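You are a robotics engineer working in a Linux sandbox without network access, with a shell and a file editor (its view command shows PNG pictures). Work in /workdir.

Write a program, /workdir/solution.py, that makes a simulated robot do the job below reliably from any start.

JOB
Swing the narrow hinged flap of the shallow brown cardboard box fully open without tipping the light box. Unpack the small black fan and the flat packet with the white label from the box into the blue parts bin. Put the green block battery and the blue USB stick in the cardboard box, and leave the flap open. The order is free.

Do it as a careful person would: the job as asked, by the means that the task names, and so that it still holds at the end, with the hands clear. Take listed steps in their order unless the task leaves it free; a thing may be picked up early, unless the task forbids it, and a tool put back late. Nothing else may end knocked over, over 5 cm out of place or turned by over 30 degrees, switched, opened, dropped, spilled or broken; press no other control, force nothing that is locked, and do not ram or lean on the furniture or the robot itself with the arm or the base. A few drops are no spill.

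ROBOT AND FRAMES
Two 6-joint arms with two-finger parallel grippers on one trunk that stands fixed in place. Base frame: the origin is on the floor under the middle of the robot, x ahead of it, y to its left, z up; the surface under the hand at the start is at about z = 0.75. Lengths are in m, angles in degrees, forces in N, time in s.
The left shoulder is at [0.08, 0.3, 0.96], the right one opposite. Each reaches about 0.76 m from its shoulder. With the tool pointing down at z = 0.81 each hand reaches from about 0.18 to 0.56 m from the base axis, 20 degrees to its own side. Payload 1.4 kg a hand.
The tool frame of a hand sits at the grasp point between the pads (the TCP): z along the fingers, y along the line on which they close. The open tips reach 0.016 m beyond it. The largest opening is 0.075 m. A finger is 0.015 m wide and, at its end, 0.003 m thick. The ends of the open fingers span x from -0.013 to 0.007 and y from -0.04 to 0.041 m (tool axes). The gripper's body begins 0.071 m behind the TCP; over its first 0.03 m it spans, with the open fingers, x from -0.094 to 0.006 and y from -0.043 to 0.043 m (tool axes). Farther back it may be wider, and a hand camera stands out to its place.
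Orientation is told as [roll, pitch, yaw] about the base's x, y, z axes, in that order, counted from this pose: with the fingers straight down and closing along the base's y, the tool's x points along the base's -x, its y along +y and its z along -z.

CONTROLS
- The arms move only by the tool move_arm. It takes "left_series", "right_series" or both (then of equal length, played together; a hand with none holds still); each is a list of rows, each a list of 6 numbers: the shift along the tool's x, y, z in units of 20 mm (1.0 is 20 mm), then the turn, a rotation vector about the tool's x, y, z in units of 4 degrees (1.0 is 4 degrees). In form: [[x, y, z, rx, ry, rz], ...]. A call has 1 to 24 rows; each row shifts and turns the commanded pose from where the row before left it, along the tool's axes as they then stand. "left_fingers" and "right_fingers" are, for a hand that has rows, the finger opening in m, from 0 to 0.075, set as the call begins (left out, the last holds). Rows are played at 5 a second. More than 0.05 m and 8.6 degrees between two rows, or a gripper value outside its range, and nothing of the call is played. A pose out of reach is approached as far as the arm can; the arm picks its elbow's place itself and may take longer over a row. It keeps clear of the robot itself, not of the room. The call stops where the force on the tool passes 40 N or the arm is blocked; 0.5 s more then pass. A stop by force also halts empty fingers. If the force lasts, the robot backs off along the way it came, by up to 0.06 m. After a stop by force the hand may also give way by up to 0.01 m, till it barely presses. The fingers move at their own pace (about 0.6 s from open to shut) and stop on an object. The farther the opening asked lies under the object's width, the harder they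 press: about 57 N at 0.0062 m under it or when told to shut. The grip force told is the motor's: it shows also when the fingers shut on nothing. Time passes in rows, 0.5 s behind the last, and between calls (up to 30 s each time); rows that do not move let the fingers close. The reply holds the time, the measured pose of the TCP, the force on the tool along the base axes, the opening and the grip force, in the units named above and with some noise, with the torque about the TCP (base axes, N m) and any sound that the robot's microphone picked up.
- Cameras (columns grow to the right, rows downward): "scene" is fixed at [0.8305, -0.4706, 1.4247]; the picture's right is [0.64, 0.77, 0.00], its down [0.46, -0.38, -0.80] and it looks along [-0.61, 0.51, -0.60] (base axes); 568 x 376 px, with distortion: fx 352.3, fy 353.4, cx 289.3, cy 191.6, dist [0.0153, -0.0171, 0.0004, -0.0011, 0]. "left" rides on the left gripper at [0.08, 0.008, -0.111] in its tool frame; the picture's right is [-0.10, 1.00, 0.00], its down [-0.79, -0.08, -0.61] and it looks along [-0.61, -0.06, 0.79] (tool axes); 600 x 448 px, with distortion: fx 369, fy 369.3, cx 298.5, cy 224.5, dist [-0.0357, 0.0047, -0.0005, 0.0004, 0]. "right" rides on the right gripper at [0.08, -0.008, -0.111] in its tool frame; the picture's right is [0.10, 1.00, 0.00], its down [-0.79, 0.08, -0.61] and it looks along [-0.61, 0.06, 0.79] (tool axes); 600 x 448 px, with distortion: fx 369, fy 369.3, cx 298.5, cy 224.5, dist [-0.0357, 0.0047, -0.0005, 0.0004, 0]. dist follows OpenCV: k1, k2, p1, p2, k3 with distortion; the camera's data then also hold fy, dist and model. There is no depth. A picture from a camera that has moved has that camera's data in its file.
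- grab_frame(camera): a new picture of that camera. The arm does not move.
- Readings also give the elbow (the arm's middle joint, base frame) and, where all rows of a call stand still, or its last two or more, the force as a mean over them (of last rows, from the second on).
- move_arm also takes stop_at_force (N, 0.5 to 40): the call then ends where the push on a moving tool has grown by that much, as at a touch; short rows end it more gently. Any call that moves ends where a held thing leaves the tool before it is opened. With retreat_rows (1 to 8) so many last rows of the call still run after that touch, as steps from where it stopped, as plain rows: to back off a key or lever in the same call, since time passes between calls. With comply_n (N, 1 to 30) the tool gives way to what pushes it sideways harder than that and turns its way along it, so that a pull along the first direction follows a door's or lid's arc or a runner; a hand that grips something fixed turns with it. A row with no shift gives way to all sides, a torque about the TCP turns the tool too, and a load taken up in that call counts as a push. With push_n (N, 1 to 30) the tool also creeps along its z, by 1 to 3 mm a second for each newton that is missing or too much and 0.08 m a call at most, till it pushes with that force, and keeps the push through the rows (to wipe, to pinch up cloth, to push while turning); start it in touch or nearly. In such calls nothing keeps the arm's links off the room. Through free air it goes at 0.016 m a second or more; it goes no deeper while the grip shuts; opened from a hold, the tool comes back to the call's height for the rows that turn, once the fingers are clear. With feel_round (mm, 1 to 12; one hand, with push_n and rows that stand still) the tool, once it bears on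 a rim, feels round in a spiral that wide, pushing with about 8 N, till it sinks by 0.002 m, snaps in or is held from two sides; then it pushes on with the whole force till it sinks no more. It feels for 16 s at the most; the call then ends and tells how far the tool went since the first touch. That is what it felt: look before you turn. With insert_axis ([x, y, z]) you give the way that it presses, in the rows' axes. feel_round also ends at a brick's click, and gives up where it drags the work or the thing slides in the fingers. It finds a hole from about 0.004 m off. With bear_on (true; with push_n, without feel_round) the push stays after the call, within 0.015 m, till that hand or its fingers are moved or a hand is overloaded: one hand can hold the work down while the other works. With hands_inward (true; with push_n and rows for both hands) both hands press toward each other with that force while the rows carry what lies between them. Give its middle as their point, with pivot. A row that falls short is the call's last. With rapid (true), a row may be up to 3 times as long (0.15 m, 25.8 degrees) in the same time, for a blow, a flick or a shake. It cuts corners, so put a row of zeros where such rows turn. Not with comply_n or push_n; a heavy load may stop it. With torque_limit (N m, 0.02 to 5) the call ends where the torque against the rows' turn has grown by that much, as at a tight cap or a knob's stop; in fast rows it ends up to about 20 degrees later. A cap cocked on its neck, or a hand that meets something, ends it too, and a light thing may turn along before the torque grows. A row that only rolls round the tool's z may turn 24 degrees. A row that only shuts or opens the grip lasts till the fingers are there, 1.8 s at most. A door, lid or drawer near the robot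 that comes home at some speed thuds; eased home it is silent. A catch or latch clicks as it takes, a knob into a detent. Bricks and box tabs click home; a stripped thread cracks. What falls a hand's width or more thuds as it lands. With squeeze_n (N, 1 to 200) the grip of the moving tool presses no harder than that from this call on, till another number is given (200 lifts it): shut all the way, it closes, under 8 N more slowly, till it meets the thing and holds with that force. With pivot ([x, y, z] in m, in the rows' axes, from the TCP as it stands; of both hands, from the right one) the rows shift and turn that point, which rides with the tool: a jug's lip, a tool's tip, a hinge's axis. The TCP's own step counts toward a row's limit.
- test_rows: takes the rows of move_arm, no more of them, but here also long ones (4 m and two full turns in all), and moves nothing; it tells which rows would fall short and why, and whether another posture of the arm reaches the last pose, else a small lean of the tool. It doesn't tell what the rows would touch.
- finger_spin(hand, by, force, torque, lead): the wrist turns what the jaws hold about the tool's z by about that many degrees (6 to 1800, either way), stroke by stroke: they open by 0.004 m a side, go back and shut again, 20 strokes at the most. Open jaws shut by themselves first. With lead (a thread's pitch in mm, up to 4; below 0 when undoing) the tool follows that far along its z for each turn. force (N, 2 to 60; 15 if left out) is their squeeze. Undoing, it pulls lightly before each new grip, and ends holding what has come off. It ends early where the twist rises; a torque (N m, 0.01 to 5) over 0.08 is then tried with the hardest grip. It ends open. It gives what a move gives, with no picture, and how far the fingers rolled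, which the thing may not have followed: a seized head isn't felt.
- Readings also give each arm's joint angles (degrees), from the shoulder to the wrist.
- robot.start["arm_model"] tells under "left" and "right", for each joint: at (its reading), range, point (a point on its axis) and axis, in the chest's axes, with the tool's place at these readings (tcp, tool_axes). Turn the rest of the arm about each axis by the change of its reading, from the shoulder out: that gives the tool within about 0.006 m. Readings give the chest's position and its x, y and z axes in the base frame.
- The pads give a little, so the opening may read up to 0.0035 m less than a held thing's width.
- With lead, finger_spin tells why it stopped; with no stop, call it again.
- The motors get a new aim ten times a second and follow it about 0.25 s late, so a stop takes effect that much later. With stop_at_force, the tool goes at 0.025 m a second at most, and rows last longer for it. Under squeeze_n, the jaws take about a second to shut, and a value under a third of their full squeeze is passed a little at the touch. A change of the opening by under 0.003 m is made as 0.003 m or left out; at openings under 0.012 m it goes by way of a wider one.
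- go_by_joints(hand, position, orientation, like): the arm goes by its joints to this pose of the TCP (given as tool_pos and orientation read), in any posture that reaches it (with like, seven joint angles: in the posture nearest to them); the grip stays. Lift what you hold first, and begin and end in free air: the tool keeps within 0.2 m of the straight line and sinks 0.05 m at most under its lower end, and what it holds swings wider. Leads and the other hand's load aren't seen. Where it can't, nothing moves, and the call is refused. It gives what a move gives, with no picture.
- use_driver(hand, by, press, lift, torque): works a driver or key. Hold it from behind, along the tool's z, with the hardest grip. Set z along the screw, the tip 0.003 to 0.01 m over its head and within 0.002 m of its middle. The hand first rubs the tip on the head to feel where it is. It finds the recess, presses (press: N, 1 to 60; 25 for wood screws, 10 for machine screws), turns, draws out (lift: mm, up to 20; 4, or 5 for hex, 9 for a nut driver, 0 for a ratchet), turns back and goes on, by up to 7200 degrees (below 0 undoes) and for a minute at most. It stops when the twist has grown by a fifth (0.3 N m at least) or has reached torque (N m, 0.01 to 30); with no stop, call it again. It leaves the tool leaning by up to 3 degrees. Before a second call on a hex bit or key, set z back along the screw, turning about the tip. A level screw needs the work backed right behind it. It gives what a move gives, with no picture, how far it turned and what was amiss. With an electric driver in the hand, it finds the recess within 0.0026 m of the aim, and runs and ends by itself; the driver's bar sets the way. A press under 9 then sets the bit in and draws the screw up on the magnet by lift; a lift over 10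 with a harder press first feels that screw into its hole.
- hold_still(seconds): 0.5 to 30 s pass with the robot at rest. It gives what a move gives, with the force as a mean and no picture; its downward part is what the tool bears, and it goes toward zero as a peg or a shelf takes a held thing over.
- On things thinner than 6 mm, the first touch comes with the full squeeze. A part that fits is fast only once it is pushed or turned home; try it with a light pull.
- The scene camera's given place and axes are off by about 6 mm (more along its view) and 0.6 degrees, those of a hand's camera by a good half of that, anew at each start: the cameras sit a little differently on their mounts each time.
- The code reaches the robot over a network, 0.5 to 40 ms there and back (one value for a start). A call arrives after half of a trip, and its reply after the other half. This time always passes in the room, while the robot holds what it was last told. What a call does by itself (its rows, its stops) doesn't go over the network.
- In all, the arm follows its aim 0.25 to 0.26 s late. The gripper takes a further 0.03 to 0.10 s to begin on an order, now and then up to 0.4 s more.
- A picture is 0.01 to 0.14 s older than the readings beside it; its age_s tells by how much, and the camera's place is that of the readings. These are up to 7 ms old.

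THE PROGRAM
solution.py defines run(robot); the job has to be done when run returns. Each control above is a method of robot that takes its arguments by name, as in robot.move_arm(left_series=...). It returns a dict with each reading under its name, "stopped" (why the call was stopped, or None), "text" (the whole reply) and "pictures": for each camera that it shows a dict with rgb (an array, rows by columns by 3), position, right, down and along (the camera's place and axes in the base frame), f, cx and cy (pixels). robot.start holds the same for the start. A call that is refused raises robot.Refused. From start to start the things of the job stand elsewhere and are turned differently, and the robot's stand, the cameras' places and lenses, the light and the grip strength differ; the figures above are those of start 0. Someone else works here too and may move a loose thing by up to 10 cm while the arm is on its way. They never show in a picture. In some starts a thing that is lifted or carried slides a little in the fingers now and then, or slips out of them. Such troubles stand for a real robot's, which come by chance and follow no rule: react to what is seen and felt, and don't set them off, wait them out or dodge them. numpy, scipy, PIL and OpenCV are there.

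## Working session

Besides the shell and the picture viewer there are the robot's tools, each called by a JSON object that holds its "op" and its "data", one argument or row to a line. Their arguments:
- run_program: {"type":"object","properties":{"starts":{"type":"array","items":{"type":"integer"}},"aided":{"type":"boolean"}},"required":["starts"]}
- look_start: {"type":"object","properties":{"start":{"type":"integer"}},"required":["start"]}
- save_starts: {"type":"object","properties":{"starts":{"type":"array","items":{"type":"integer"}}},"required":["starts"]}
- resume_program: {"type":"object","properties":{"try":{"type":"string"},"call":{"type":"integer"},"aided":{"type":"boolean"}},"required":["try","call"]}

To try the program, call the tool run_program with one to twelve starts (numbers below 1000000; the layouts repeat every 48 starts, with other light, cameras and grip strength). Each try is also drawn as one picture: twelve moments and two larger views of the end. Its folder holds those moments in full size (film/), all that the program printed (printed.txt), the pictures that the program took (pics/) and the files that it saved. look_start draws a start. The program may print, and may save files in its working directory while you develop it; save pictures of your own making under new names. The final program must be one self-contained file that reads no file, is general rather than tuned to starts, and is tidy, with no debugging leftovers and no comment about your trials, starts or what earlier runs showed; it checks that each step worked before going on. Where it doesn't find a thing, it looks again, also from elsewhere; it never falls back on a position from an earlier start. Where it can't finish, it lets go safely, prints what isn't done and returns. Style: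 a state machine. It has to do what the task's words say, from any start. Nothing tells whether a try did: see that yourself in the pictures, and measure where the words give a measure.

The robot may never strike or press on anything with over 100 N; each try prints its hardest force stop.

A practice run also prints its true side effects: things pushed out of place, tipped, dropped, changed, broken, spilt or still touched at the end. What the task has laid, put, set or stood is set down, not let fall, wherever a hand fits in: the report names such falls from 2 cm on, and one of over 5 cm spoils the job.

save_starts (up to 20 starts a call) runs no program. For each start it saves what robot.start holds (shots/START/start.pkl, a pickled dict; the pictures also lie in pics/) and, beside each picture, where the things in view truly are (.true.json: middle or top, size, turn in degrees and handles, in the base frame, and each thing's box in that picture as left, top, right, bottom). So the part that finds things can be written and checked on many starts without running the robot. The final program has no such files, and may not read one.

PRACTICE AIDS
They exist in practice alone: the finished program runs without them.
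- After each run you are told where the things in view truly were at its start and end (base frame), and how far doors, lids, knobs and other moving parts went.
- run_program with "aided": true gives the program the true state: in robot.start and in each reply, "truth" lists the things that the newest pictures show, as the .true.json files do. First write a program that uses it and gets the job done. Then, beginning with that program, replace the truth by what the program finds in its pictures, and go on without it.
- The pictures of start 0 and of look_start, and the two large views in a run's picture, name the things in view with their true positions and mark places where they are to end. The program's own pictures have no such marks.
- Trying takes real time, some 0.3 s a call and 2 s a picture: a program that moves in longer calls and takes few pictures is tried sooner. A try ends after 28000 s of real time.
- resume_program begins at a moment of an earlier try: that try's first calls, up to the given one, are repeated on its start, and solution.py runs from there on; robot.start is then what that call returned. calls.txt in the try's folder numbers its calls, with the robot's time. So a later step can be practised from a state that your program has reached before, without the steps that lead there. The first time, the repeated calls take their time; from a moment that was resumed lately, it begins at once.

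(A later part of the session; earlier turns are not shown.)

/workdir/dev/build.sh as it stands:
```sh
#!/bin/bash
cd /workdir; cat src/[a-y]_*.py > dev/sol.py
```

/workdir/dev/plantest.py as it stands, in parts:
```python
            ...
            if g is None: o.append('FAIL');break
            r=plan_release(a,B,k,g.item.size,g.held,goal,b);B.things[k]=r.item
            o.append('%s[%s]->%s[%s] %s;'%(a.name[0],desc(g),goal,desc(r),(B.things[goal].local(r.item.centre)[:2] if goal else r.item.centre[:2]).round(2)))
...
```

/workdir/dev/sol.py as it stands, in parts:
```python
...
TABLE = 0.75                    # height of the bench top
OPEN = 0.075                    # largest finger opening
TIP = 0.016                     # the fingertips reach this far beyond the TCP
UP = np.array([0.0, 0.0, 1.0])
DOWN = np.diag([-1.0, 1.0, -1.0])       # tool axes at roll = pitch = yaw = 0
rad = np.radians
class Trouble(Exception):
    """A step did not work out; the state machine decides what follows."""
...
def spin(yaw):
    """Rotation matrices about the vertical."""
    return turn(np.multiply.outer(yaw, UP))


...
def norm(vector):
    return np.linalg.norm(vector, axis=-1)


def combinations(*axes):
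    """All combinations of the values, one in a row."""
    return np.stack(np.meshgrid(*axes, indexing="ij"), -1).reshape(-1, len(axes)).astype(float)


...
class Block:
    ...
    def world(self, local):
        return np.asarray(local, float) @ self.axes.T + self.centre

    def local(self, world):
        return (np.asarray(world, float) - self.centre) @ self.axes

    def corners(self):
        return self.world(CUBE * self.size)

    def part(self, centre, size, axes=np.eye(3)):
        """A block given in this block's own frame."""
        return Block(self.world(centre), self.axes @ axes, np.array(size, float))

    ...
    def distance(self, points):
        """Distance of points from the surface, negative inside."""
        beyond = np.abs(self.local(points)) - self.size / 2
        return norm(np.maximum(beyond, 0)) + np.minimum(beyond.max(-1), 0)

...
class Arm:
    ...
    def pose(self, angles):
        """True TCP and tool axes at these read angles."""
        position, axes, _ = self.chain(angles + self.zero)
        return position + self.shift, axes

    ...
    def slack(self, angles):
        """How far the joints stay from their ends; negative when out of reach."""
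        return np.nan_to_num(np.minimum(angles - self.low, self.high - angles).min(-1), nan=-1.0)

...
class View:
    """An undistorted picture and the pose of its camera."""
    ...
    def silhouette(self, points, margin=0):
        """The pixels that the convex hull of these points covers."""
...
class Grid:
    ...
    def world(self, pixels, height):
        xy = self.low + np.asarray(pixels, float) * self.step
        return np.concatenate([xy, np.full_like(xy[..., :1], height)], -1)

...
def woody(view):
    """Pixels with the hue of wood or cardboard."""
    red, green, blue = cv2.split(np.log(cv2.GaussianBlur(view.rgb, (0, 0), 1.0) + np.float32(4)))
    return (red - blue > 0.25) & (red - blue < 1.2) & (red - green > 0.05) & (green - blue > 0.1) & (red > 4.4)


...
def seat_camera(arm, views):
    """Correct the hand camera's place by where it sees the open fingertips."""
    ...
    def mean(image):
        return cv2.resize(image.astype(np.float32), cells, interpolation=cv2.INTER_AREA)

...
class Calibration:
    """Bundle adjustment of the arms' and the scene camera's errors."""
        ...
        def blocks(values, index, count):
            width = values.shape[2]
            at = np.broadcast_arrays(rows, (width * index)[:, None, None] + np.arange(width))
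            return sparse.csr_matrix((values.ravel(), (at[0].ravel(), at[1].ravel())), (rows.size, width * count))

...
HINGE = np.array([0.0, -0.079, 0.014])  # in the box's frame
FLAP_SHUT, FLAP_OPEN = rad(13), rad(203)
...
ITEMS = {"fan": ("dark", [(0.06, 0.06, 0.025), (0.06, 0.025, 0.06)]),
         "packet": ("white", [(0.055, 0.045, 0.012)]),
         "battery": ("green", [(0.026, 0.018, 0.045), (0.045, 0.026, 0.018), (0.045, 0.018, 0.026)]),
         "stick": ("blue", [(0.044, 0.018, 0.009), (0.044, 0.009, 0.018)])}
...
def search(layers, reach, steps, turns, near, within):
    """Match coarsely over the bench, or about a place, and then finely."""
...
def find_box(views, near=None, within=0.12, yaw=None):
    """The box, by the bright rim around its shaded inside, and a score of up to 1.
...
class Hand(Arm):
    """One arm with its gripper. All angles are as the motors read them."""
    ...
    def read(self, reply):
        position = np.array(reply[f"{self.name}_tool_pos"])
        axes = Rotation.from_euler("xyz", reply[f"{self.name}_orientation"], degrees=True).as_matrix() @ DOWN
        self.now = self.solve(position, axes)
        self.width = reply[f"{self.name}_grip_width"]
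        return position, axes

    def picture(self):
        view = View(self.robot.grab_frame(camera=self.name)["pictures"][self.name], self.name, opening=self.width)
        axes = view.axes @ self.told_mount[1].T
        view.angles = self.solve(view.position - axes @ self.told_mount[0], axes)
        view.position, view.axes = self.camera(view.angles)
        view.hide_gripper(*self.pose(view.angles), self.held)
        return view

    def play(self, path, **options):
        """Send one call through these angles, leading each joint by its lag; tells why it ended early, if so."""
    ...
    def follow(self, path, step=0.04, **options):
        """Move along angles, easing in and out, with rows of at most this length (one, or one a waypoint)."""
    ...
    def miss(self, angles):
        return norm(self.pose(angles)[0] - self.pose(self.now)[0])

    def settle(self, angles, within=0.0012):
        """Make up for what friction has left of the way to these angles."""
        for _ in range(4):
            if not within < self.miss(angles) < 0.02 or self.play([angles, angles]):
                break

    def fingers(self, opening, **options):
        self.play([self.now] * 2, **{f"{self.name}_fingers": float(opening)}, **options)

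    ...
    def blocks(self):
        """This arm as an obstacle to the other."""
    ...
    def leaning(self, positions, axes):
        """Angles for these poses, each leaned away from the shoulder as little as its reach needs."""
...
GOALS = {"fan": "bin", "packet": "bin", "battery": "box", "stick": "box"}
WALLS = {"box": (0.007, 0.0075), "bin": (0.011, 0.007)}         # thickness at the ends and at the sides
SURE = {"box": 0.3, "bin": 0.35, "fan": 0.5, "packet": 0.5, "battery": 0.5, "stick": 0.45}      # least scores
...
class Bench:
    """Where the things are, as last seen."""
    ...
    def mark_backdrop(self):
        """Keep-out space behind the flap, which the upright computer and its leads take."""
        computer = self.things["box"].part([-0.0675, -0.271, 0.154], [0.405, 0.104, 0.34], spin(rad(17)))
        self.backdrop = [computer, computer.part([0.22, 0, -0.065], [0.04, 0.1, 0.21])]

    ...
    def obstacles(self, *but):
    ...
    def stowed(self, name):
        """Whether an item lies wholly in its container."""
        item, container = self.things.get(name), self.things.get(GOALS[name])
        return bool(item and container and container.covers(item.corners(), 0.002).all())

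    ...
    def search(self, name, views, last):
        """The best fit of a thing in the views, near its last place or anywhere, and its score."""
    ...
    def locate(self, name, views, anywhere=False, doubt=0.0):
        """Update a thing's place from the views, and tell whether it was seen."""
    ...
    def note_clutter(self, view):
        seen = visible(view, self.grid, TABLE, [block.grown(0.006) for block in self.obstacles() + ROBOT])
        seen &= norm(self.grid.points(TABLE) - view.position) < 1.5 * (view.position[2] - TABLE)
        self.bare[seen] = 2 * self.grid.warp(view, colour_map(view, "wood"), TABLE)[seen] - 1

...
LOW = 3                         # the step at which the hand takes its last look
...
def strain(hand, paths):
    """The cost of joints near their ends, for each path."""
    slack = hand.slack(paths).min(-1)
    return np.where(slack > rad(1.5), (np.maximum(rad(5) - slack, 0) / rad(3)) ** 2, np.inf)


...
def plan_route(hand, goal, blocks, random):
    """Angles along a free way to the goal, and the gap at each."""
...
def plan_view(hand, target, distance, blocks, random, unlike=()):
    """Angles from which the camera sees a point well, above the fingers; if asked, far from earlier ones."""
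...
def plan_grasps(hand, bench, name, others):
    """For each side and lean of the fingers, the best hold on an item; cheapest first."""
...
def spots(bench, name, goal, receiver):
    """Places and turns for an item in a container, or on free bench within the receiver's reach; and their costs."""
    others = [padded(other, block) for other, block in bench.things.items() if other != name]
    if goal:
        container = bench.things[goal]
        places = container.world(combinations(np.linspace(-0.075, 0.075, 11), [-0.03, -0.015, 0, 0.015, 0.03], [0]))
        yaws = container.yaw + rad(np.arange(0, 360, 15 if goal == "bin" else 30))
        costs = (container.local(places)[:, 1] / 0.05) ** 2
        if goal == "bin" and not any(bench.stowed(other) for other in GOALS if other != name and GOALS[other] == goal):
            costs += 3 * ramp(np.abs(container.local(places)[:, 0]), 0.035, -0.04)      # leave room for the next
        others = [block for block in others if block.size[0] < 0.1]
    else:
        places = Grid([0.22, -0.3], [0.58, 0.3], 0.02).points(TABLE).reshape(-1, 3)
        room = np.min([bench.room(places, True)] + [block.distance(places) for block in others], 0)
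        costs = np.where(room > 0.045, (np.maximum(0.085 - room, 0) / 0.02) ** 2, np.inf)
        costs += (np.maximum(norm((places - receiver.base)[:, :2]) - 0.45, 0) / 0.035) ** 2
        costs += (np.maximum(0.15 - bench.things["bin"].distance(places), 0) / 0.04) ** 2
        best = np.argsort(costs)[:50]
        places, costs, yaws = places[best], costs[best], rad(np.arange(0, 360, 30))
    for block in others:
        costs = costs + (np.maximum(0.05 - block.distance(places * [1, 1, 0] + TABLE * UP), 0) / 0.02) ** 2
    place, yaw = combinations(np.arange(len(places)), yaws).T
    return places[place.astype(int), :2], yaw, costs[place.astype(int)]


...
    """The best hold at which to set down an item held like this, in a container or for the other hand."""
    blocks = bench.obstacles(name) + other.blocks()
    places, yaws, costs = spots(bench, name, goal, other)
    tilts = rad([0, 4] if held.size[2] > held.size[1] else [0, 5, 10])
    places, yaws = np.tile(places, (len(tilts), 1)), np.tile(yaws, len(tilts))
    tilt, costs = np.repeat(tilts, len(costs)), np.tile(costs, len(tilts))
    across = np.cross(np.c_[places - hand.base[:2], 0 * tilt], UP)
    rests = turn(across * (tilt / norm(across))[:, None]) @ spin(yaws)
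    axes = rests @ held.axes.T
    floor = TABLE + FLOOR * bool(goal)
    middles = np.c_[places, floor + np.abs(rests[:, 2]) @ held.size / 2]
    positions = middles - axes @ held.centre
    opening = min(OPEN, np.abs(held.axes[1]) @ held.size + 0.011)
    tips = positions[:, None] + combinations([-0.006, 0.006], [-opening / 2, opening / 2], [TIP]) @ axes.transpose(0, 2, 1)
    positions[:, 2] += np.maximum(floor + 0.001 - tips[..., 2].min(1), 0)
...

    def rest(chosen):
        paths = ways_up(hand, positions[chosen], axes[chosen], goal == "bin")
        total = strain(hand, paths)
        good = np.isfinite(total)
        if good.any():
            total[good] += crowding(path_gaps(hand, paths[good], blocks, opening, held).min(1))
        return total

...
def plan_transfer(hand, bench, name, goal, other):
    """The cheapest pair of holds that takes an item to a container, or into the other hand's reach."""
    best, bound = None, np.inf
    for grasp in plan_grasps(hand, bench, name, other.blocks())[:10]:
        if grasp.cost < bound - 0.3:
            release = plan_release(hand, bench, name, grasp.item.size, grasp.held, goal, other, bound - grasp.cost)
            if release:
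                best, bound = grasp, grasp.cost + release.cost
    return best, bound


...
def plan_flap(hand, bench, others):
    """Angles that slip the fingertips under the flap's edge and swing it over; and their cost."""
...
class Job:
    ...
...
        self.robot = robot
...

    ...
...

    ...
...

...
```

```bash
cd /workdir && export OMP_NUM_THREADS=1
cat > src/h_job.py <<'E'
# ---------------------------------------------------------------- the job

SQUEEZE = 30            # N
GUARD = 15              # N: a push of this much ends a move among the things
ATTEMPTS = 5            # failures allowed for each part of the job
RELAY = 8.0             # the cost of handing an item over by way of the bench


class Job:
    """The state machine: each state is a method that returns the next one."""

    def __init__(self, robot):
        self.robot = robot
        self.left, self.right = Hand(robot, "left"), Hand(robot, "right")
        self.bench = Bench()
        self.random = np.random.default_rng(0)
        self.tones = {"scene": [], "left": [], "right": []}
        self.scene_pose = None
        self.surveyed = False
        self.failures = dict.fromkeys(["survey", "flap", *ITEMS], 0)
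        self.task = "survey"
        self.grasp = self.goal = None
        self.inspections = 0

    def run(self):
        state = self.survey
        while state:
            try:
                state = state()
            except (Trouble, self.robot.Refused) as trouble:
                print(f"{self.task}: {trouble}")
                self.failures[self.task] += 1
                state = self.recover if self.failures[self.task] < 2 * ATTEMPTS else self.leave

    # ------------------------------------------------------------ looking

    def toned(self, view):
        """Give a view the bench's colour, as its camera has seen it so far."""
        tones, wood = self.tones[view.camera], woody(view) & view.usable
        if wood.mean() > 0.03:
            tones.append(np.median(view.log[wood], 0))
        view.bench = np.median(tones or [np.log([190, 155, 115])], 0).astype(np.float32)
        return view

    def overview(self):
        view = View(self.robot.grab_frame(camera="scene")["pictures"]["scene"], "scene")
        view.position, view.axes = self.scene_pose or view.told
        for hand in (self.left, self.right):
            for block in hand.blocks():
                view.usable &= ~view.silhouette(block.corners())
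        return self.toned(view)

    def look(self, hand):
        return self.toned(hand.picture())

    def look_at(self, point, hand=None, distance=0.3, unlike=()):
        """A picture of a point by this hand, or by the nearest that can; None if there is no such view."""
        for hand in [hand] if hand else sorted((self.left, self.right), key=lambda one: norm(one.base - point)):
            angles = plan_view(hand, point, distance, self.bench.obstacles(), self.random, unlike)
            if angles is not None:
                self.park(self.other(hand))
                self.travel(hand, angles)
                return self.look(hand)
        return None

    def watch(self, *but):
        """Notice from the scene camera whether something has been moved meanwhile."""
        view = self.overview()
        for name, last in list(self.bench.things.items()):
            if name not in but:
                block, score = self.bench.search(name, [view], last)
                if score > SURE[name] + 0.1 and norm(block.centre - last.centre) > 0.02:
                    self.bench.things[name] = block

    def find(self, name):
        """Look for a thing where it was, where the scene camera sees it, and then all over the bench."""
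        bench = self.bench
        places = [bench.things[name].centre] if name in bench.things else []
        for hand in (self.left, self.right):
            self.park(hand)
        hint, score = bench.search(name, [self.overview()], None)
        places.insert(int(score < SURE[name]), hint.centre)
        places += [bench.things[other].centre for other in WALLS if other in bench.things]
        places += list(combinations([0.33, 0.5], [-0.35, -0.17, 0.0, 0.17, 0.35], [TABLE]))
        for place in places:
            view = self.look_at(place)
            if view and bench.locate(name, [view], anywhere=True):
                return
        bench.things.pop(name, None)
        raise Trouble(f"the {name} is nowhere to be seen")

    # ------------------------------------------------------------ moving

    def other(self, hand):
        return self.left if hand is self.right else self.right

    def move(self, hand, path, step=0.04, **options):
        stopped = hand.follow(path, step, **options)
        if stopped:
            raise Trouble(f"the {hand.name} hand was stopped: {stopped}")

    def travel(self, hand, angles):
        if np.abs(angles - hand.now).max() > rad(1):
            path, gaps = plan_route(hand, angles, self.bench.obstacles() + self.other(hand).blocks(), self.random)
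            self.move(hand, path, np.clip(gaps + 0.005, 0.012, 0.04))

    def park(self, hand):
        axes = spin(rad(25 if hand is self.left else 10))
        rest = hand.angles(hand.base + axes @ [0.25, 0, 0], axes @ DOWN)
        if np.abs(rest - hand.now).max() > rad(8):
            self.travel(hand, rest)

    def rise(self, hand, height):
        """Straight up to this height."""
        position, axes = hand.pose(hand.now)
        if position[2] < height:
            way = np.linspace(position, [*position[:2], height], 8)[1:]
            path = hand.leaning(way, np.array([axes] * len(way)))
            hand.follow(path[hand.slack(path) > 0], 0.015)

    def lower(self, hand, path):
        """The last steps down to a hold, feeling for anything in the way."""
        for steps in (path[LOW - 1:0:-1], path[:1]):
            stopped = hand.follow(steps, 0.012, stop_at_force=GUARD)
            if stopped:
                return stopped
            hand.settle(steps[-1])
        return None

    # ------------------------------------------------------------ states

    def survey(self):
        """Find the box in the scene picture, and take the hands out of the way."""
        bench = self.bench
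        self.rise(self.left, 0.95)
        view = self.overview()
        bench.locate("packet", [view])
        packet = bench.things.pop("packet", None)
        box, score = find_box([view], packet and packet.centre, 0.08)
        if score < 0.25:
            box, score = max((box, score), find_box([view]), key=lambda fit: fit[1])
        if score < 0.2:
            raise Trouble("the box is not in the scene picture")
        bench.things["box"] = box
        bench.mark_backdrop()
        bench.locate("bin", [view], doubt=0.1)
        for hand in (self.left, self.right):
            self.park(hand)
        view = self.overview()
        for name in ("bin", "battery", "stick"):
            bench.locate(name, [view], anywhere=True, doubt=0.1)
        return self.calibrate

    def calibrate(self):
        """Look over the bench from many postures, and learn from that where the hands truly are."""
        bench, hands = self.bench, (self.right, self.left)
        box = bench.things["box"]
        between = box.world([0, 0.19, -0.015])
        bin_, battery, stick = (bench.things[name].centre if name in bench.things else between
                                for name in ("bin", "battery", "stick"))
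        sights = ([box.centre, between, box.centre, battery, box.centre, stick, box.centre],
                  [bin_, between, bin_, stick, bin_, battery, between])
        views = []
        for hand, points in zip(hands, sights):
            for point in points:
                unlike = [view.angles for view in views if view.camera == hand.name]
                views += filter(None, [self.look_at(point, hand, 0.36 if point is bin_ else 0.31, unlike)])
            self.park(hand)
        scene = self.overview()
        for hand in hands:
            hand.mount = hand.told_mount
            seat_camera(hand, [view for view in views if view.camera == hand.name])
        if not Calibration(hands, [scene] + views).run(box):
            raise Trouble("too few points agree between the pictures")
        self.scene_pose = scene.position, scene.axes
        box, score = find_box([view for view in views if view.camera == "right"], box.centre)
        if score < SURE["box"]:
            raise Trouble("the box is not where the scene picture showed it")
        bench.things["box"] = box
        bench.mark_backdrop()
        bench.things["fan"] = box.part([0, 0, 0], [0, 0, 0])
        for name in ("bin", *ITEMS):
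            if not bench.locate(name, views, anywhere=True, doubt=0.15 * (name == "fan")):
                bench.things.pop(name, None)
        for view in views:
            bench.note_clutter(view)
        self.surveyed = True
        return self.choose

    def undone(self):
        return ["flap"] * (self.bench.flap < FLAP_OPEN - rad(15)) + [
            name for name in ITEMS if not self.bench.stowed(name)]

    def choose(self):
        """Take up the first open task among those that have failed least; the flap goes first."""
        tasks = [task for task in self.undone() if self.failures[task] < ATTEMPTS]
        if not tasks:
            return self.inspect
        self.task = "flap" if "flap" in tasks else min(tasks, key=self.failures.get)
        return self.open_flap if self.task == "flap" else self.approach

    def open_flap(self):
        bench, hand = self.bench, self.right
        self.park(self.left)
        path, _ = plan_flap(hand, bench, self.left.blocks())
        if path is None:
            raise Trouble("the flap is out of reach")
        hand.fingers(0.0, squeeze_n=SQUEEZE)
        self.travel(hand, path[0])
        self.move(hand, path[1:3], 0.02)
        hand.settle(path[2])
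        self.move(hand, path[3:5], 0.008, stop_at_force=GUARD)
        hand.settle(path[4])
        self.move(hand, path[5:18], 0.006)
        hand.settle(path[17])
        self.move(hand, path[18:], 0.02)
        bench.flap = FLAP_OPEN
        hand.fingers(OPEN)
        view = self.look_at(bench.things["box"].centre, hand)
        for name in ("box", "fan", "packet"):
            bench.locate(name, [view])
        return self.choose

    def plan(self):
        """Settle which hand takes the item, how, and whether to its container or to the other hand."""
        name, options = self.task, []
        for goal, extra in ((GOALS[name], 0.0), (None, RELAY)):
            for hand in (self.right, self.left):
                if min([cost for cost, _, _ in options], default=np.inf) > extra + 2:
                    grasp, cost = plan_transfer(hand, self.bench, name, goal, self.other(hand))
                    options.append((cost + extra, grasp, goal))
        _, self.grasp, self.goal = min(options, key=lambda option: option[0])
        if self.grasp is None:
            raise Trouble("no hand can take it where it lies")

    def correct_grasp(self, doubt):
        """Look at the item and fit the grasp to it; False if it has been moved, or is gone."""
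        name, old, bench = self.task, self.grasp, self.bench
        view = self.look(old.hand)
        if not bench.locate(name, [view], doubt=doubt):
            self.rise(old.hand, 0.93)
            self.find(name)
            return False
        bench.note_clutter(view)
        grasps = plan_grasps(old.hand, bench, name, self.other(old.hand).blocks())
        self.grasp = min(grasps, key=lambda new: new.cost + 25 * norm(new.path[0] - old.path[0]), default=old)
        return bool(grasps) and norm(self.grasp.path[0] - old.path[0]) < rad(15) and norm(
            self.grasp.item.centre - old.item.centre) < 0.02

    def approach(self):
        """Bring a hand over the item, looking from above and again from close by."""
        for name in (self.task, GOALS[self.task]):
            if name not in self.bench.things:
                self.find(name)
        for _ in range(4):
            if self.bench.stowed(self.task):
                return self.choose
            for hand in (self.left, self.right):
                self.rise(hand, 0.87)
            self.plan()
            hand = self.grasp.hand
            self.park(self.other(hand))
            hand.fingers(self.grasp.opening)
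            self.travel(hand, self.grasp.path[-1])
            self.watch(self.task)
            if self.correct_grasp(0.0):
                self.move(hand, self.grasp.path[:LOW - 1:-1], 0.02, **{f"{hand.name}_fingers": self.grasp.opening})
                hand.settle(self.grasp.path[LOW])
                if self.correct_grasp(0.1):
                    return self.pick
        raise Trouble("it does not stay where it was seen")

    def gripping(self, hand):
        return -0.007 < hand.width - np.abs(hand.held.axes[1]) @ hand.held.size < 0.005

    def pick(self):
        grasp, hand = self.grasp, self.grasp.hand
        hand.settle(grasp.path[LOW])
        stopped = self.lower(hand, grasp.path)
        if stopped and hand.miss(grasp.path[0]) > 0.005:
            raise Trouble(f"the fingers met something on the way down: {stopped}")
        hand.fingers(0.0, squeeze_n=SQUEEZE)
        position, axes = hand.pose(hand.now)
        hand.held = replace(grasp.held, centre=axes.T @ (grasp.item.centre - position) * [1, 0, 1])
        if not self.gripping(hand):
            hand.held = None
            hand.fingers(grasp.opening)
            raise Trouble("the fingers missed it")
        self.body = self.bench.things.pop(self.task).size
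        self.move(hand, grasp.path[1:], 0.015)
        return self.carry

    def carry(self):
        """Bring the item over its place, and make sure of that place."""
        hand, bench, goal = self.grasp.hand, self.bench, self.goal
        for looks in range(4):
            if not self.gripping(hand):
                raise Trouble("it slipped out of the fingers")
            self.release = plan_release(hand, bench, self.task, self.grasp.item.size, hand.held, goal, self.other(hand))
            if self.release is None:
                raise Trouble("there is no room to set it down")
            if looks and hand.miss(self.release.path[-1]) < 0.02:
                return self.place
            self.travel(hand, self.release.path[-1])
            self.watch()
            view = self.look(hand)
            if goal:
                bench.locate(goal, [view, self.overview()])
            bench.note_clutter(view)
        raise Trouble("its place does not stay where it was seen")

    def place(self):
        release, hand, name = self.release, self.release.hand, self.task
        self.travel(hand, release.path[-1])
        hand.settle(release.path[-1], 0.002)
        self.move(hand, release.path[-2:LOW - 1:-1], 0.012)
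        hand.settle(release.path[LOW])
        stopped = self.lower(hand, release.path)
        if not self.gripping(hand):
            raise Trouble("it slipped out of the fingers")
        if stopped and hand.miss(release.path[0]) > 0.015:
            raise Trouble(f"it met something on the way down: {stopped}")
        hand.fingers(release.opening)
        hand.held = None
        self.bench.things[name] = release.item
        self.move(hand, release.path[1:], 0.015)
        hand.fingers(OPEN)
        if not self.bench.locate(name, [self.look(hand)]):
            self.find(name)
        return self.choose if self.bench.stowed(name) else self.approach

    def recover(self):
        """Get clear after trouble, and go on with what is in the hand, or look again."""
        for hand in (self.left, self.right):
            hand.play([hand.now])
            if hand.held and not self.gripping(hand):
                hand.held = None
            self.rise(hand, 0.93)
            if hand.held:
                if self.failures[self.task] >= ATTEMPTS:
                    self.goal = None
                return self.carry
            hand.fingers(OPEN)
        if not self.surveyed:
            return self.survey if self.failures["survey"] < ATTEMPTS else self.leave
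        return self.choose

    def inspect(self):
        """Look into both containers once more, and take up again whatever is amiss."""
        bench = self.bench
        self.inspections += 1
        for container in WALLS:
            view = container in bench.things and self.look_at(bench.things[container].centre)
            for name in [container] + [name for name in ITEMS if GOALS[name] == container]:
                if view and not bench.locate(name, [view]) and name in ITEMS:
                    bench.things.pop(name, None)
        again = any(self.failures[task] < ATTEMPTS for task in self.undone())
        return self.choose if again and self.inspections < 4 else self.leave

    def leave(self):
        for hand in (self.left, self.right):
            try:
                self.park(hand)
            except (Trouble, self.robot.Refused) as trouble:
                print(f"the {hand.name} hand stays where it is: {trouble}")
        undone = self.undone()
        print("not done: " + ", ".join(undone) if undone else "done")


def run(robot):
    Job(robot).run()
E
python - <<'E'
s=open('src/g_planning.py').read()
s=s.replace("def plan_release(hand, bench, name, held, goal, other, bound=np.inf):","def plan_release(hand, bench, name, body, held, goal, other, bound=np.inf):")
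s=s.replace("    body = bench.things[name].size\n","")
s=s.replace("plan_release(hand, bench, name, grasp.held, goal, other, bound - grasp.cost)","plan_release(hand, bench, name, grasp.item.size, grasp.held, goal, other, bound - grasp.cost)")
s=s.replace("block.distance(np.c_[places[:, :2], 0 * costs + TABLE])","block.distance(places * [1, 1, 0] + TABLE * UP)")
s=s.replace("""    costs = costs + (tilt / rad(6)) ** 2 + strain(hand, hand.angles(positions, axes)[:, None])
""","""    angles = hand.angles(positions, axes)
    costs = costs + (tilt / rad(6)) ** 2 + strain(hand, angles[:, None])
    if hand.held:                   # of like places, keep to the one that the hand is over
        costs += 0.5 * np.minimum(norm(np.nan_to_num(angles - hand.now)[:, [0, 5]] * [12, 3]), 1)
""")
open('src/g_planning.py','w').write(s)
s=open('src/h_job.py').read()
s=s.replace("        self.body = self.bench.things.pop(self.task).size\n","        del self.bench.things[self.task]\n")
s=s.replace("self.grasp = self.goal = None","self.grasp = self.goal = self.release = None")
open('src/h_job.py','w').write(s)
s=open('dev/plantest.py').read()
s=s.replace("plan_release(a,B,k,g.held,goal,b)","plan_release(a,B,k,g.item.size,g.held,goal,b)").replace("else 3)","else 10)")
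open('dev/plantest.py','w').write(s)
E
cat > dev/debug.py <<'E'


# ================================================================ development only
import pickle as _pk, time as _tm, os as _os
_log=open('log.txt','w',buffering=1);_views=[];_J=[None];_truth={}
_N=dict(fan='spare case fan',packet='screw packet',battery='block battery',stick='usb stick',box='open mailer box',bin='blue parts bin')
_clock=[0.0,0]
def _p(*a): print('%5.0f #%d'%tuple(_clock),*a,file=_log)
def _f(v,n=0): return '['+' '.join(('%.'+str(n)+'f')%x for x in np.ravel(v))+']'
class _Robot:
    def __init__(s,r): s.r=r;s.start=r.start;s.Refused=r.Refused;s.note(r.start)
    def note(s,o):
        _clock[0]=o.get('clock',_clock[0]);s.last=o
        for t in o.get('truth') or []:
            if 'centre' in t: _truth[t['name']]=t
    def __getattr__(s,k):
        def f(**kw):
            _clock[1]+=1;o=getattr(s.r,k)(**kw);s.note(o)
            if k=='move_arm':
                odd={x:o[x] for x in o if 'sound' in x or 'reach' in x or 'heard' in x}
                if o['stopped'] or odd: _p('   !!',o['stopped'],odd)
            return o
        return f
_play=Hand.play
def _play2(s,path,**o):
    r=_play(s,path,**o);p,R=s.pose(s.now);d=p-s.pose(path[-1])[0];l=s.robot.last
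    _p('    play',s.name[0],len(path),_f(p*1000),'miss',_f(d*1000,1),'w%.1f'%(s.width*1000),'F',_f(l[s.name+'_contact_force']),{k:round(v,3) for k,v in o.items()} or '');return r
Hand.play=_play2
_toned=Job.toned
def _toned2(s,v):
    _toned(s,v);v.n=len(_views);_views.append(v);_p('    view',v.n,v.camera);return v
Job.toned=_toned2
_search=Bench.search
def _search2(s,name,views,last):
    b,sc=_search(s,name,views,last);t=_truth.get(_N[name]);e=''
    if t: e='err '+_f((b.centre-t['centre'])*1000)
    _p('  see',name,[v.n for v in views][:3],'%.2f'%sc,_f(b.centre*1000),'yaw %.0f'%np.degrees(b.yaw),_f(b.size*1000),e,'moved '+_f((b.centre-last.centre)[:2]*1000) if last else '');return b,sc
Bench.search=_search2
def _wrap(name):
    f=getattr(Job,name)
    def g(s,*a,**k):
        _J[0]=s;_p(name.upper(),s.task,*[x for x in a if isinstance(x,str)]);t=_tm.process_time()
        try: r=f(s,*a,**k)
        except Trouble as e: _p('TROUBLE',e);raise
        if name=='plan':
            g_=s.grasp;p,R=g_.hand.pose(g_.path[0]);_p('  plan',g_.hand.name,'->',s.goal,'cost %.1f lean %.0f roll %.0f open %.0f'%(g_.cost,np.degrees(np.arccos(-R[2,2])),np.degrees(g_.path[0][5]),g_.opening*1000),'cpu %.1f'%(_tm.process_time()-t))
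        if name=='carry': _p('  release cost %.1f'%s.release.cost,_f(s.release.item.centre*1000))
        if name=='calibrate':
            for h in(s.left,s.right): _p('  cal',h.name,_f(np.degrees(h.zero),1),_f(h.shift*1000,1),'mount',_f((h.mount[0]-h.told_mount[0])*1000,1))
            _p('  box',_f(s.bench.things['box'].centre*1000),'%.1f'%np.degrees(s.bench.things['box'].yaw),'cpu %.1f'%(_tm.process_time()-t))
        return r
    setattr(Job,name,g)
for _n in 'survey calibrate open_flap plan approach pick carry place recover inspect leave find'.split(): _wrap(_n)
def _save():
    j=_J[0];keep='camera angles opening lens shape position axes told bench n'.split()
    _pk.dump(dict(views=[dict({k:getattr(v,k) for k in keep},png=cv2.imencode('.png',v.rgb)[1],usable=np.packbits(v.usable)) for v in _views],
        things={k:vars(b) for k,b in j.bench.things.items()},bare=j.bench.bare,hands={h.name:(h.zero,h.shift,h.mount) for h in(j.left,j.right)},scene=j.scene_pose),open('dbg.pkl','wb'))
def run(robot):
    try: Job(_Robot(robot)).run()
    finally: _save()
E
cat > dev/mk.sh <<'E'
#!/bin/bash
cd /workdir; dev/build.sh
if [ "$1" = final ]; then cp dev/sol.py solution.py; else cat dev/sol.py dev/debug.py $1 > solution.py; fi
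python -m py_compile solution.py && wc -l solution.py
E
chmod +x dev/mk.sh
cat > dev/x_flap.py <<'E'
_move=Job.move
def _move2(s,hand,path,step=0.04,**o):
    if s.task=='flap' and len(path)==13:
        for k in range(0,13,2):
            _move(s,hand,path[k:k+2],step,**o);s.overview();t=_truth.get('mailer flap',{});b=_truth.get('open mailer box',{})
            p,R=hand.pose(hand.now);tip=s.bench.things['box'].local(p+TIP*R[:,2])-HINGE
            _p('FLAP',k,'tip',_f(tip*1000),'now',t.get('now'),b.get('centre'),b.get('tilt'))
    else: _move(s,hand,path,step,**o)
Job.move=_move2
E
dev/mk.sh dev/x_flap.py
```

```text
1613 solution.py
```

{"op": "run_program", "data": {
  "starts": [1],
  "aided": true
}}

```text
start 1: the program crashed; ended at 91 s after 41 calls; force stops 0; side effects: none; picture: runs/010_start1/film.png
truly, at the start (base frame, m): mailer flap middle [0.48, -0.233, 0.784], turned to 190.0 degrees (shut 190.0, open 0.0); spare case fan middle [0.456, -0.217, 0.766], turned -88.0 degrees; blue parts bin middle [0.354, 0.259, 0.812], turned -104.0 degrees; screw packet middle [0.465, -0.155, 0.76], turned 0.0 degrees; block battery middle [0.394, 0.018, 0.774], turned 56.0 degrees; open mailer box top [0.465, -0.175, 0.754], turned -90.0 degrees; usb stick middle [0.45, 0.006, 0.754], turned 86.0 degrees; open desktop computer middle [0.407, -0.448, 0.919], turned -161.0 degrees; usb plug middle [0.494, -0.333, 0.754], turned -155.0 degrees; cross screwdriver middle [0.535, 0.245, 0.765], turned -86.0 degrees; open mailer box middle [0.465, -0.175, 0.765], turned -88.0 degrees; usb lead middle [0.58, -0.188, 0.768]; hard drive middle [0.592, 0.405, 0.76], turned -89.0 degrees; grey network lead middle [0.618, -0.246, 0.755];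 keyboard and mouse receiver middle [0.581, -0.411, 1.039], turned -161.0 degrees; grey network lead middle [0.641, -0.258, 0.756]
truly, at the end (base frame, m): mailer flap middle [0.48, -0.233, 0.784], turned to 190.0 degrees (shut 190.0, open 0.0); spare case fan middle [0.456, -0.217, 0.766], turned -88.0 degrees; blue parts bin middle [0.354, 0.259, 0.812], turned -104.0 degrees; screw packet middle [0.465, -0.155, 0.76], turned 0.0 degrees; block battery middle [0.394, 0.018, 0.774], turned 56.0 degrees; open mailer box top [0.465, -0.175, 0.754], turned -90.0 degrees; usb stick middle [0.45, 0.006, 0.754], turned 86.0 degrees; open desktop computer middle [0.407, -0.448, 0.919], turned -161.0 degrees; open mailer box middle [0.465, -0.175, 0.765], turned -88.0 degrees; usb plug middle [0.494, -0.333, 0.754], turned -155.0 degrees; keyboard and mouse receiver middle [0.581, -0.411, 1.039], turned -161.0 degrees; usb lead middle [0.58, -0.188, 0.768]; cross screwdriver middle [0.535, 0.245, 0.765], turned -86.0 degrees; hard drive middle [0.592, 0.405, 0.76], turned -89.0 degrees; grey network lead middle [0.618, -0.246, 0.755]; caps key middle [0.356, -0.58, 0.769], slid to -0.0 (shut 0.0, open 0.003)
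truly, parts that move: mailer flap turns from 190 (shut) to 0 (open) degrees: 190 at the start, 190 to 190 on the way, 190 at the end; grave key slides from 0 (shut) to 3 (open) mm: -0 at the start, -0 to -0 on the way, -0 at the end; caps key slides from 0 (shut) to 3 (open) mm: -0 at the start, -0 to -0 on the way, -0 at the end; dock erase button slides from 0 (shut) to 2 (open) mm: -0 at the start, -0 to -0 on the way, -0 at the end; shift key slides from 0 (shut) to 3 (open) mm: -0 at the start, -0 to -0 on the way, -0 at the end; dock test button slides from 0 (shut) to 2 (open) mm: -0 at the start, -0 to -0 on the way, -0 at the end; dock clone button slides from 0 (shut) to 2 (open) mm: -0 at the start, -0 to -0 on the way, -0 at the end
solution.py:996: RuntimeWarning: invalid value encountered in arccos
  costs += (np.arccos(-sight[:, 2]) / rad(28 if len(unlike) else 16)) ** 2
Traceback (most recent call last):
  File "solution.py", line 1603, in run
    try: Job(_Robot(robot)).run()
         ~~~~~~~~~~~~~~~~~~~~~~^^
  File "solution.py", line 1202, in run
    state = state()
  File "solution.py", line 1369, in choose
    tasks = [task for task in self.undone() if self.failures[task] < ATTEMPTS]
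                              ~~~~~~~~~~~^^
  File "solution.py", line 1364, in undone
    return ["flap"] * (self.bench.flap < FLAP_OPEN - rad(15)) + [
           ~~~~~~~~~^~~~~~~~~~~~~~~~~~~~~~~~~~~~~~~~~~~~~~~~~
TypeError: can't multiply sequence by non-int of type 'numpy.bool'
```

```bash
cd /workdir && ls && wc -l src/*.py && cat runs/010_start1/log.txt | head -100
```

```text
__pycache__
dev
pics
runs
shots
solution.py
src
start0
v
  185 src/a_geometry.py
   87 src/b_view.py
  220 src/c_calibration.py
  185 src/d_finding.py
  141 src/e_hands.py
  100 src/f_bench.py
  255 src/g_planning.py
  371 src/h_job.py
 1544 total
    0 #0 SURVEY survey
    2 #1     play l 7 [397 299 948] miss [-1.4 -0.5 -2.2] w74.9 F [-0 1 -2] 
    2 #2     view 0 scene
    2 #2   see packet [0] 0.77 [464 -157 756] yaw 0 [55 45 12] err [-1 -2 -4] 
    2 #2   see bin [0] 0.44 [355 255 812] yaw 166 [235 148 125] err [1 -4 0] 
    8 #3     play l 7 [288 407 962] miss [1.0 0.9 1.8] w74.9 F [3 1 1] 
   10 #4     play r 7 [306 -258 960] miss [-0.6 -1.4 -0.4] w74.9 F [6 -0 2] 
   10 #5     view 1 scene
   10 #5   see bin [1] 0.70 [355 258 812] yaw 165 [235 148 125] err [1 -1 0] moved [0 3]
   10 #5   see battery [1] 0.45 [393 15 772] yaw 58 [26 18 45] err [-1 -3 -2] 
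   10 #5   see stick [1] 0.52 [449 -6 754] yaw 83 [44 18 9] err [-1 -12 0] 
   10 #5 CALIBRATE survey
   18 #6     play r 23 [431 -143 949] miss [0.2 1.5 -0.8] w74.9 F [-4 -4 -1] 
   18 #7     view 2 right
   22 #8     play r 18 [419 -103 898] miss [-0.6 0.0 1.5] w74.9 F [-5 -2 -1] 
   26 #9     play r 18 [471 -38 897] miss [0.2 0.4 0.3] w74.9 F [-7 -1 -1] 
   26 #10     view 3 right
   29 #11     play r 12 [453 -174 988] miss [0.6 0.6 -1.9] w74.9 F [3 1 1] 
   29 #12     view 4 right
   32 #13     play r 8 [345 -17 950] miss [-0.2 -0.8 -0.3] w74.9 F [1 -0 0] 
   32 #14     view 5 right
   34 #15     play r 8 [394 -219 935] miss [-1.7 -0.8 -1.8] w74.9 F [5 0 1] 
   34 #16     view 6 right
   39 #17     play r 23 [415 -138 920] miss [2.2 0.0 2.0] w74.9 F [-4 -2 -0] 
   44 #18     play r 23 [436 -3 920] miss [-0.3 0.3 0.1] w74.9 F [-7 -8 -2] 
   44 #19     view 7 right
   47 #20     play r 9 [433 -224 957] miss [2.2 -1.5 -0.6] w74.9 F [3 1 1] 
   47 #21     view 8 right
   50 #22     play r 14 [363 -259 950] miss [-1.4 3.6 0.5] w74.9 F [-1 0 -2] 
   53 #23     play r 14 [305 -257 956] miss [-1.4 -0.3 -3.4] w74.9 F [-2 -1 -2] 
   58 #24     play l 19 [334 277 1024] miss [-1.1 -0.4 -1.3] w74.9 F [1 1 1] 
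   58 #25     view 9 left
   61 #26     play l 12 [464 34 919] miss [1.4 0.5 2.3] w74.9 F [-3 1 0] 
   61 #27     view 10 left
   65 #28     play l 20 [372 153 970] miss [-0.0 -1.4 -1.3] w74.9 F [2 -2 -0] 
   70 #29     play l 20 [351 263 1024] miss [0.9 0.6 1.3] w74.9 F [4 -1 1] 
   70 #30     view 11 left
   73 #31     play l 12 [413 -21 920] miss [-0.3 -0.6 1.3] w74.9 F [-3 6 -2] 
   73 #32     view 12 left
   76 #33     play l 11 [297 222 1001] miss [0.2 1.2 0.6] w74.9 F [2 -3 1] 
   76 #34     view 13 left
   80 #35     play l 17 [324 46 960] miss [-0.3 1.9 -1.7] w74.9 F [-0 1 1] 
   80 #36     view 14 left
   82 #37     play l 8 [470 39 910] miss [0.5 -3.0 4.3] w74.9 F [-3 2 0] 
   82 #38     view 15 left
   86 #39     play l 19 [422 295 939] miss [0.1 -0.5 -3.5] w74.9 F [3 -1 2] 
   91 #40     play l 19 [287 405 961] miss [0.6 -0.5 1.1] w74.9 F [2 -0 1] 
   91 #41     view 16 scene
   91 #41   see bin [2, 3, 4] 0.76 [351 266 812] yaw 166 [235 148 125] err [-3 7 0] moved [-5 7]
   91 #41   see fan [2, 3, 4] 0.39 [459 -201 766] yaw 135 [60 60 25] err [3 16 0] moved [-5 -31]
   91 #41   see packet [2, 3, 4] 0.81 [464 -148 760] yaw 0 [55 45 12] err [-1 7 0] 
   91 #41   see battery [2, 3, 4] 0.84 [392 23 772] yaw 56 [26 18 45] err [-2 5 -2] moved [-2 8]
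   91 #41   see stick [2, 3, 4] 0.84 [447 5 754] yaw 87 [44 18 9] err [-3 -1 0] moved [-2 11]
   91 #41   cal left [1.2 0.5 -0.1 1.5 -0.6 5.6] [0.8 -0.5 2.5] mount [-3.8 1.3 2.4]
   91 #41   cal right [0.7 -0.1 0.2 -0.5 -0.7 2.0] [-0.7 0.3 2.0] mount [-0.9 0.9 3.6]
   91 #41   box [464 -170 765] 2.5 cpu 22.7
```

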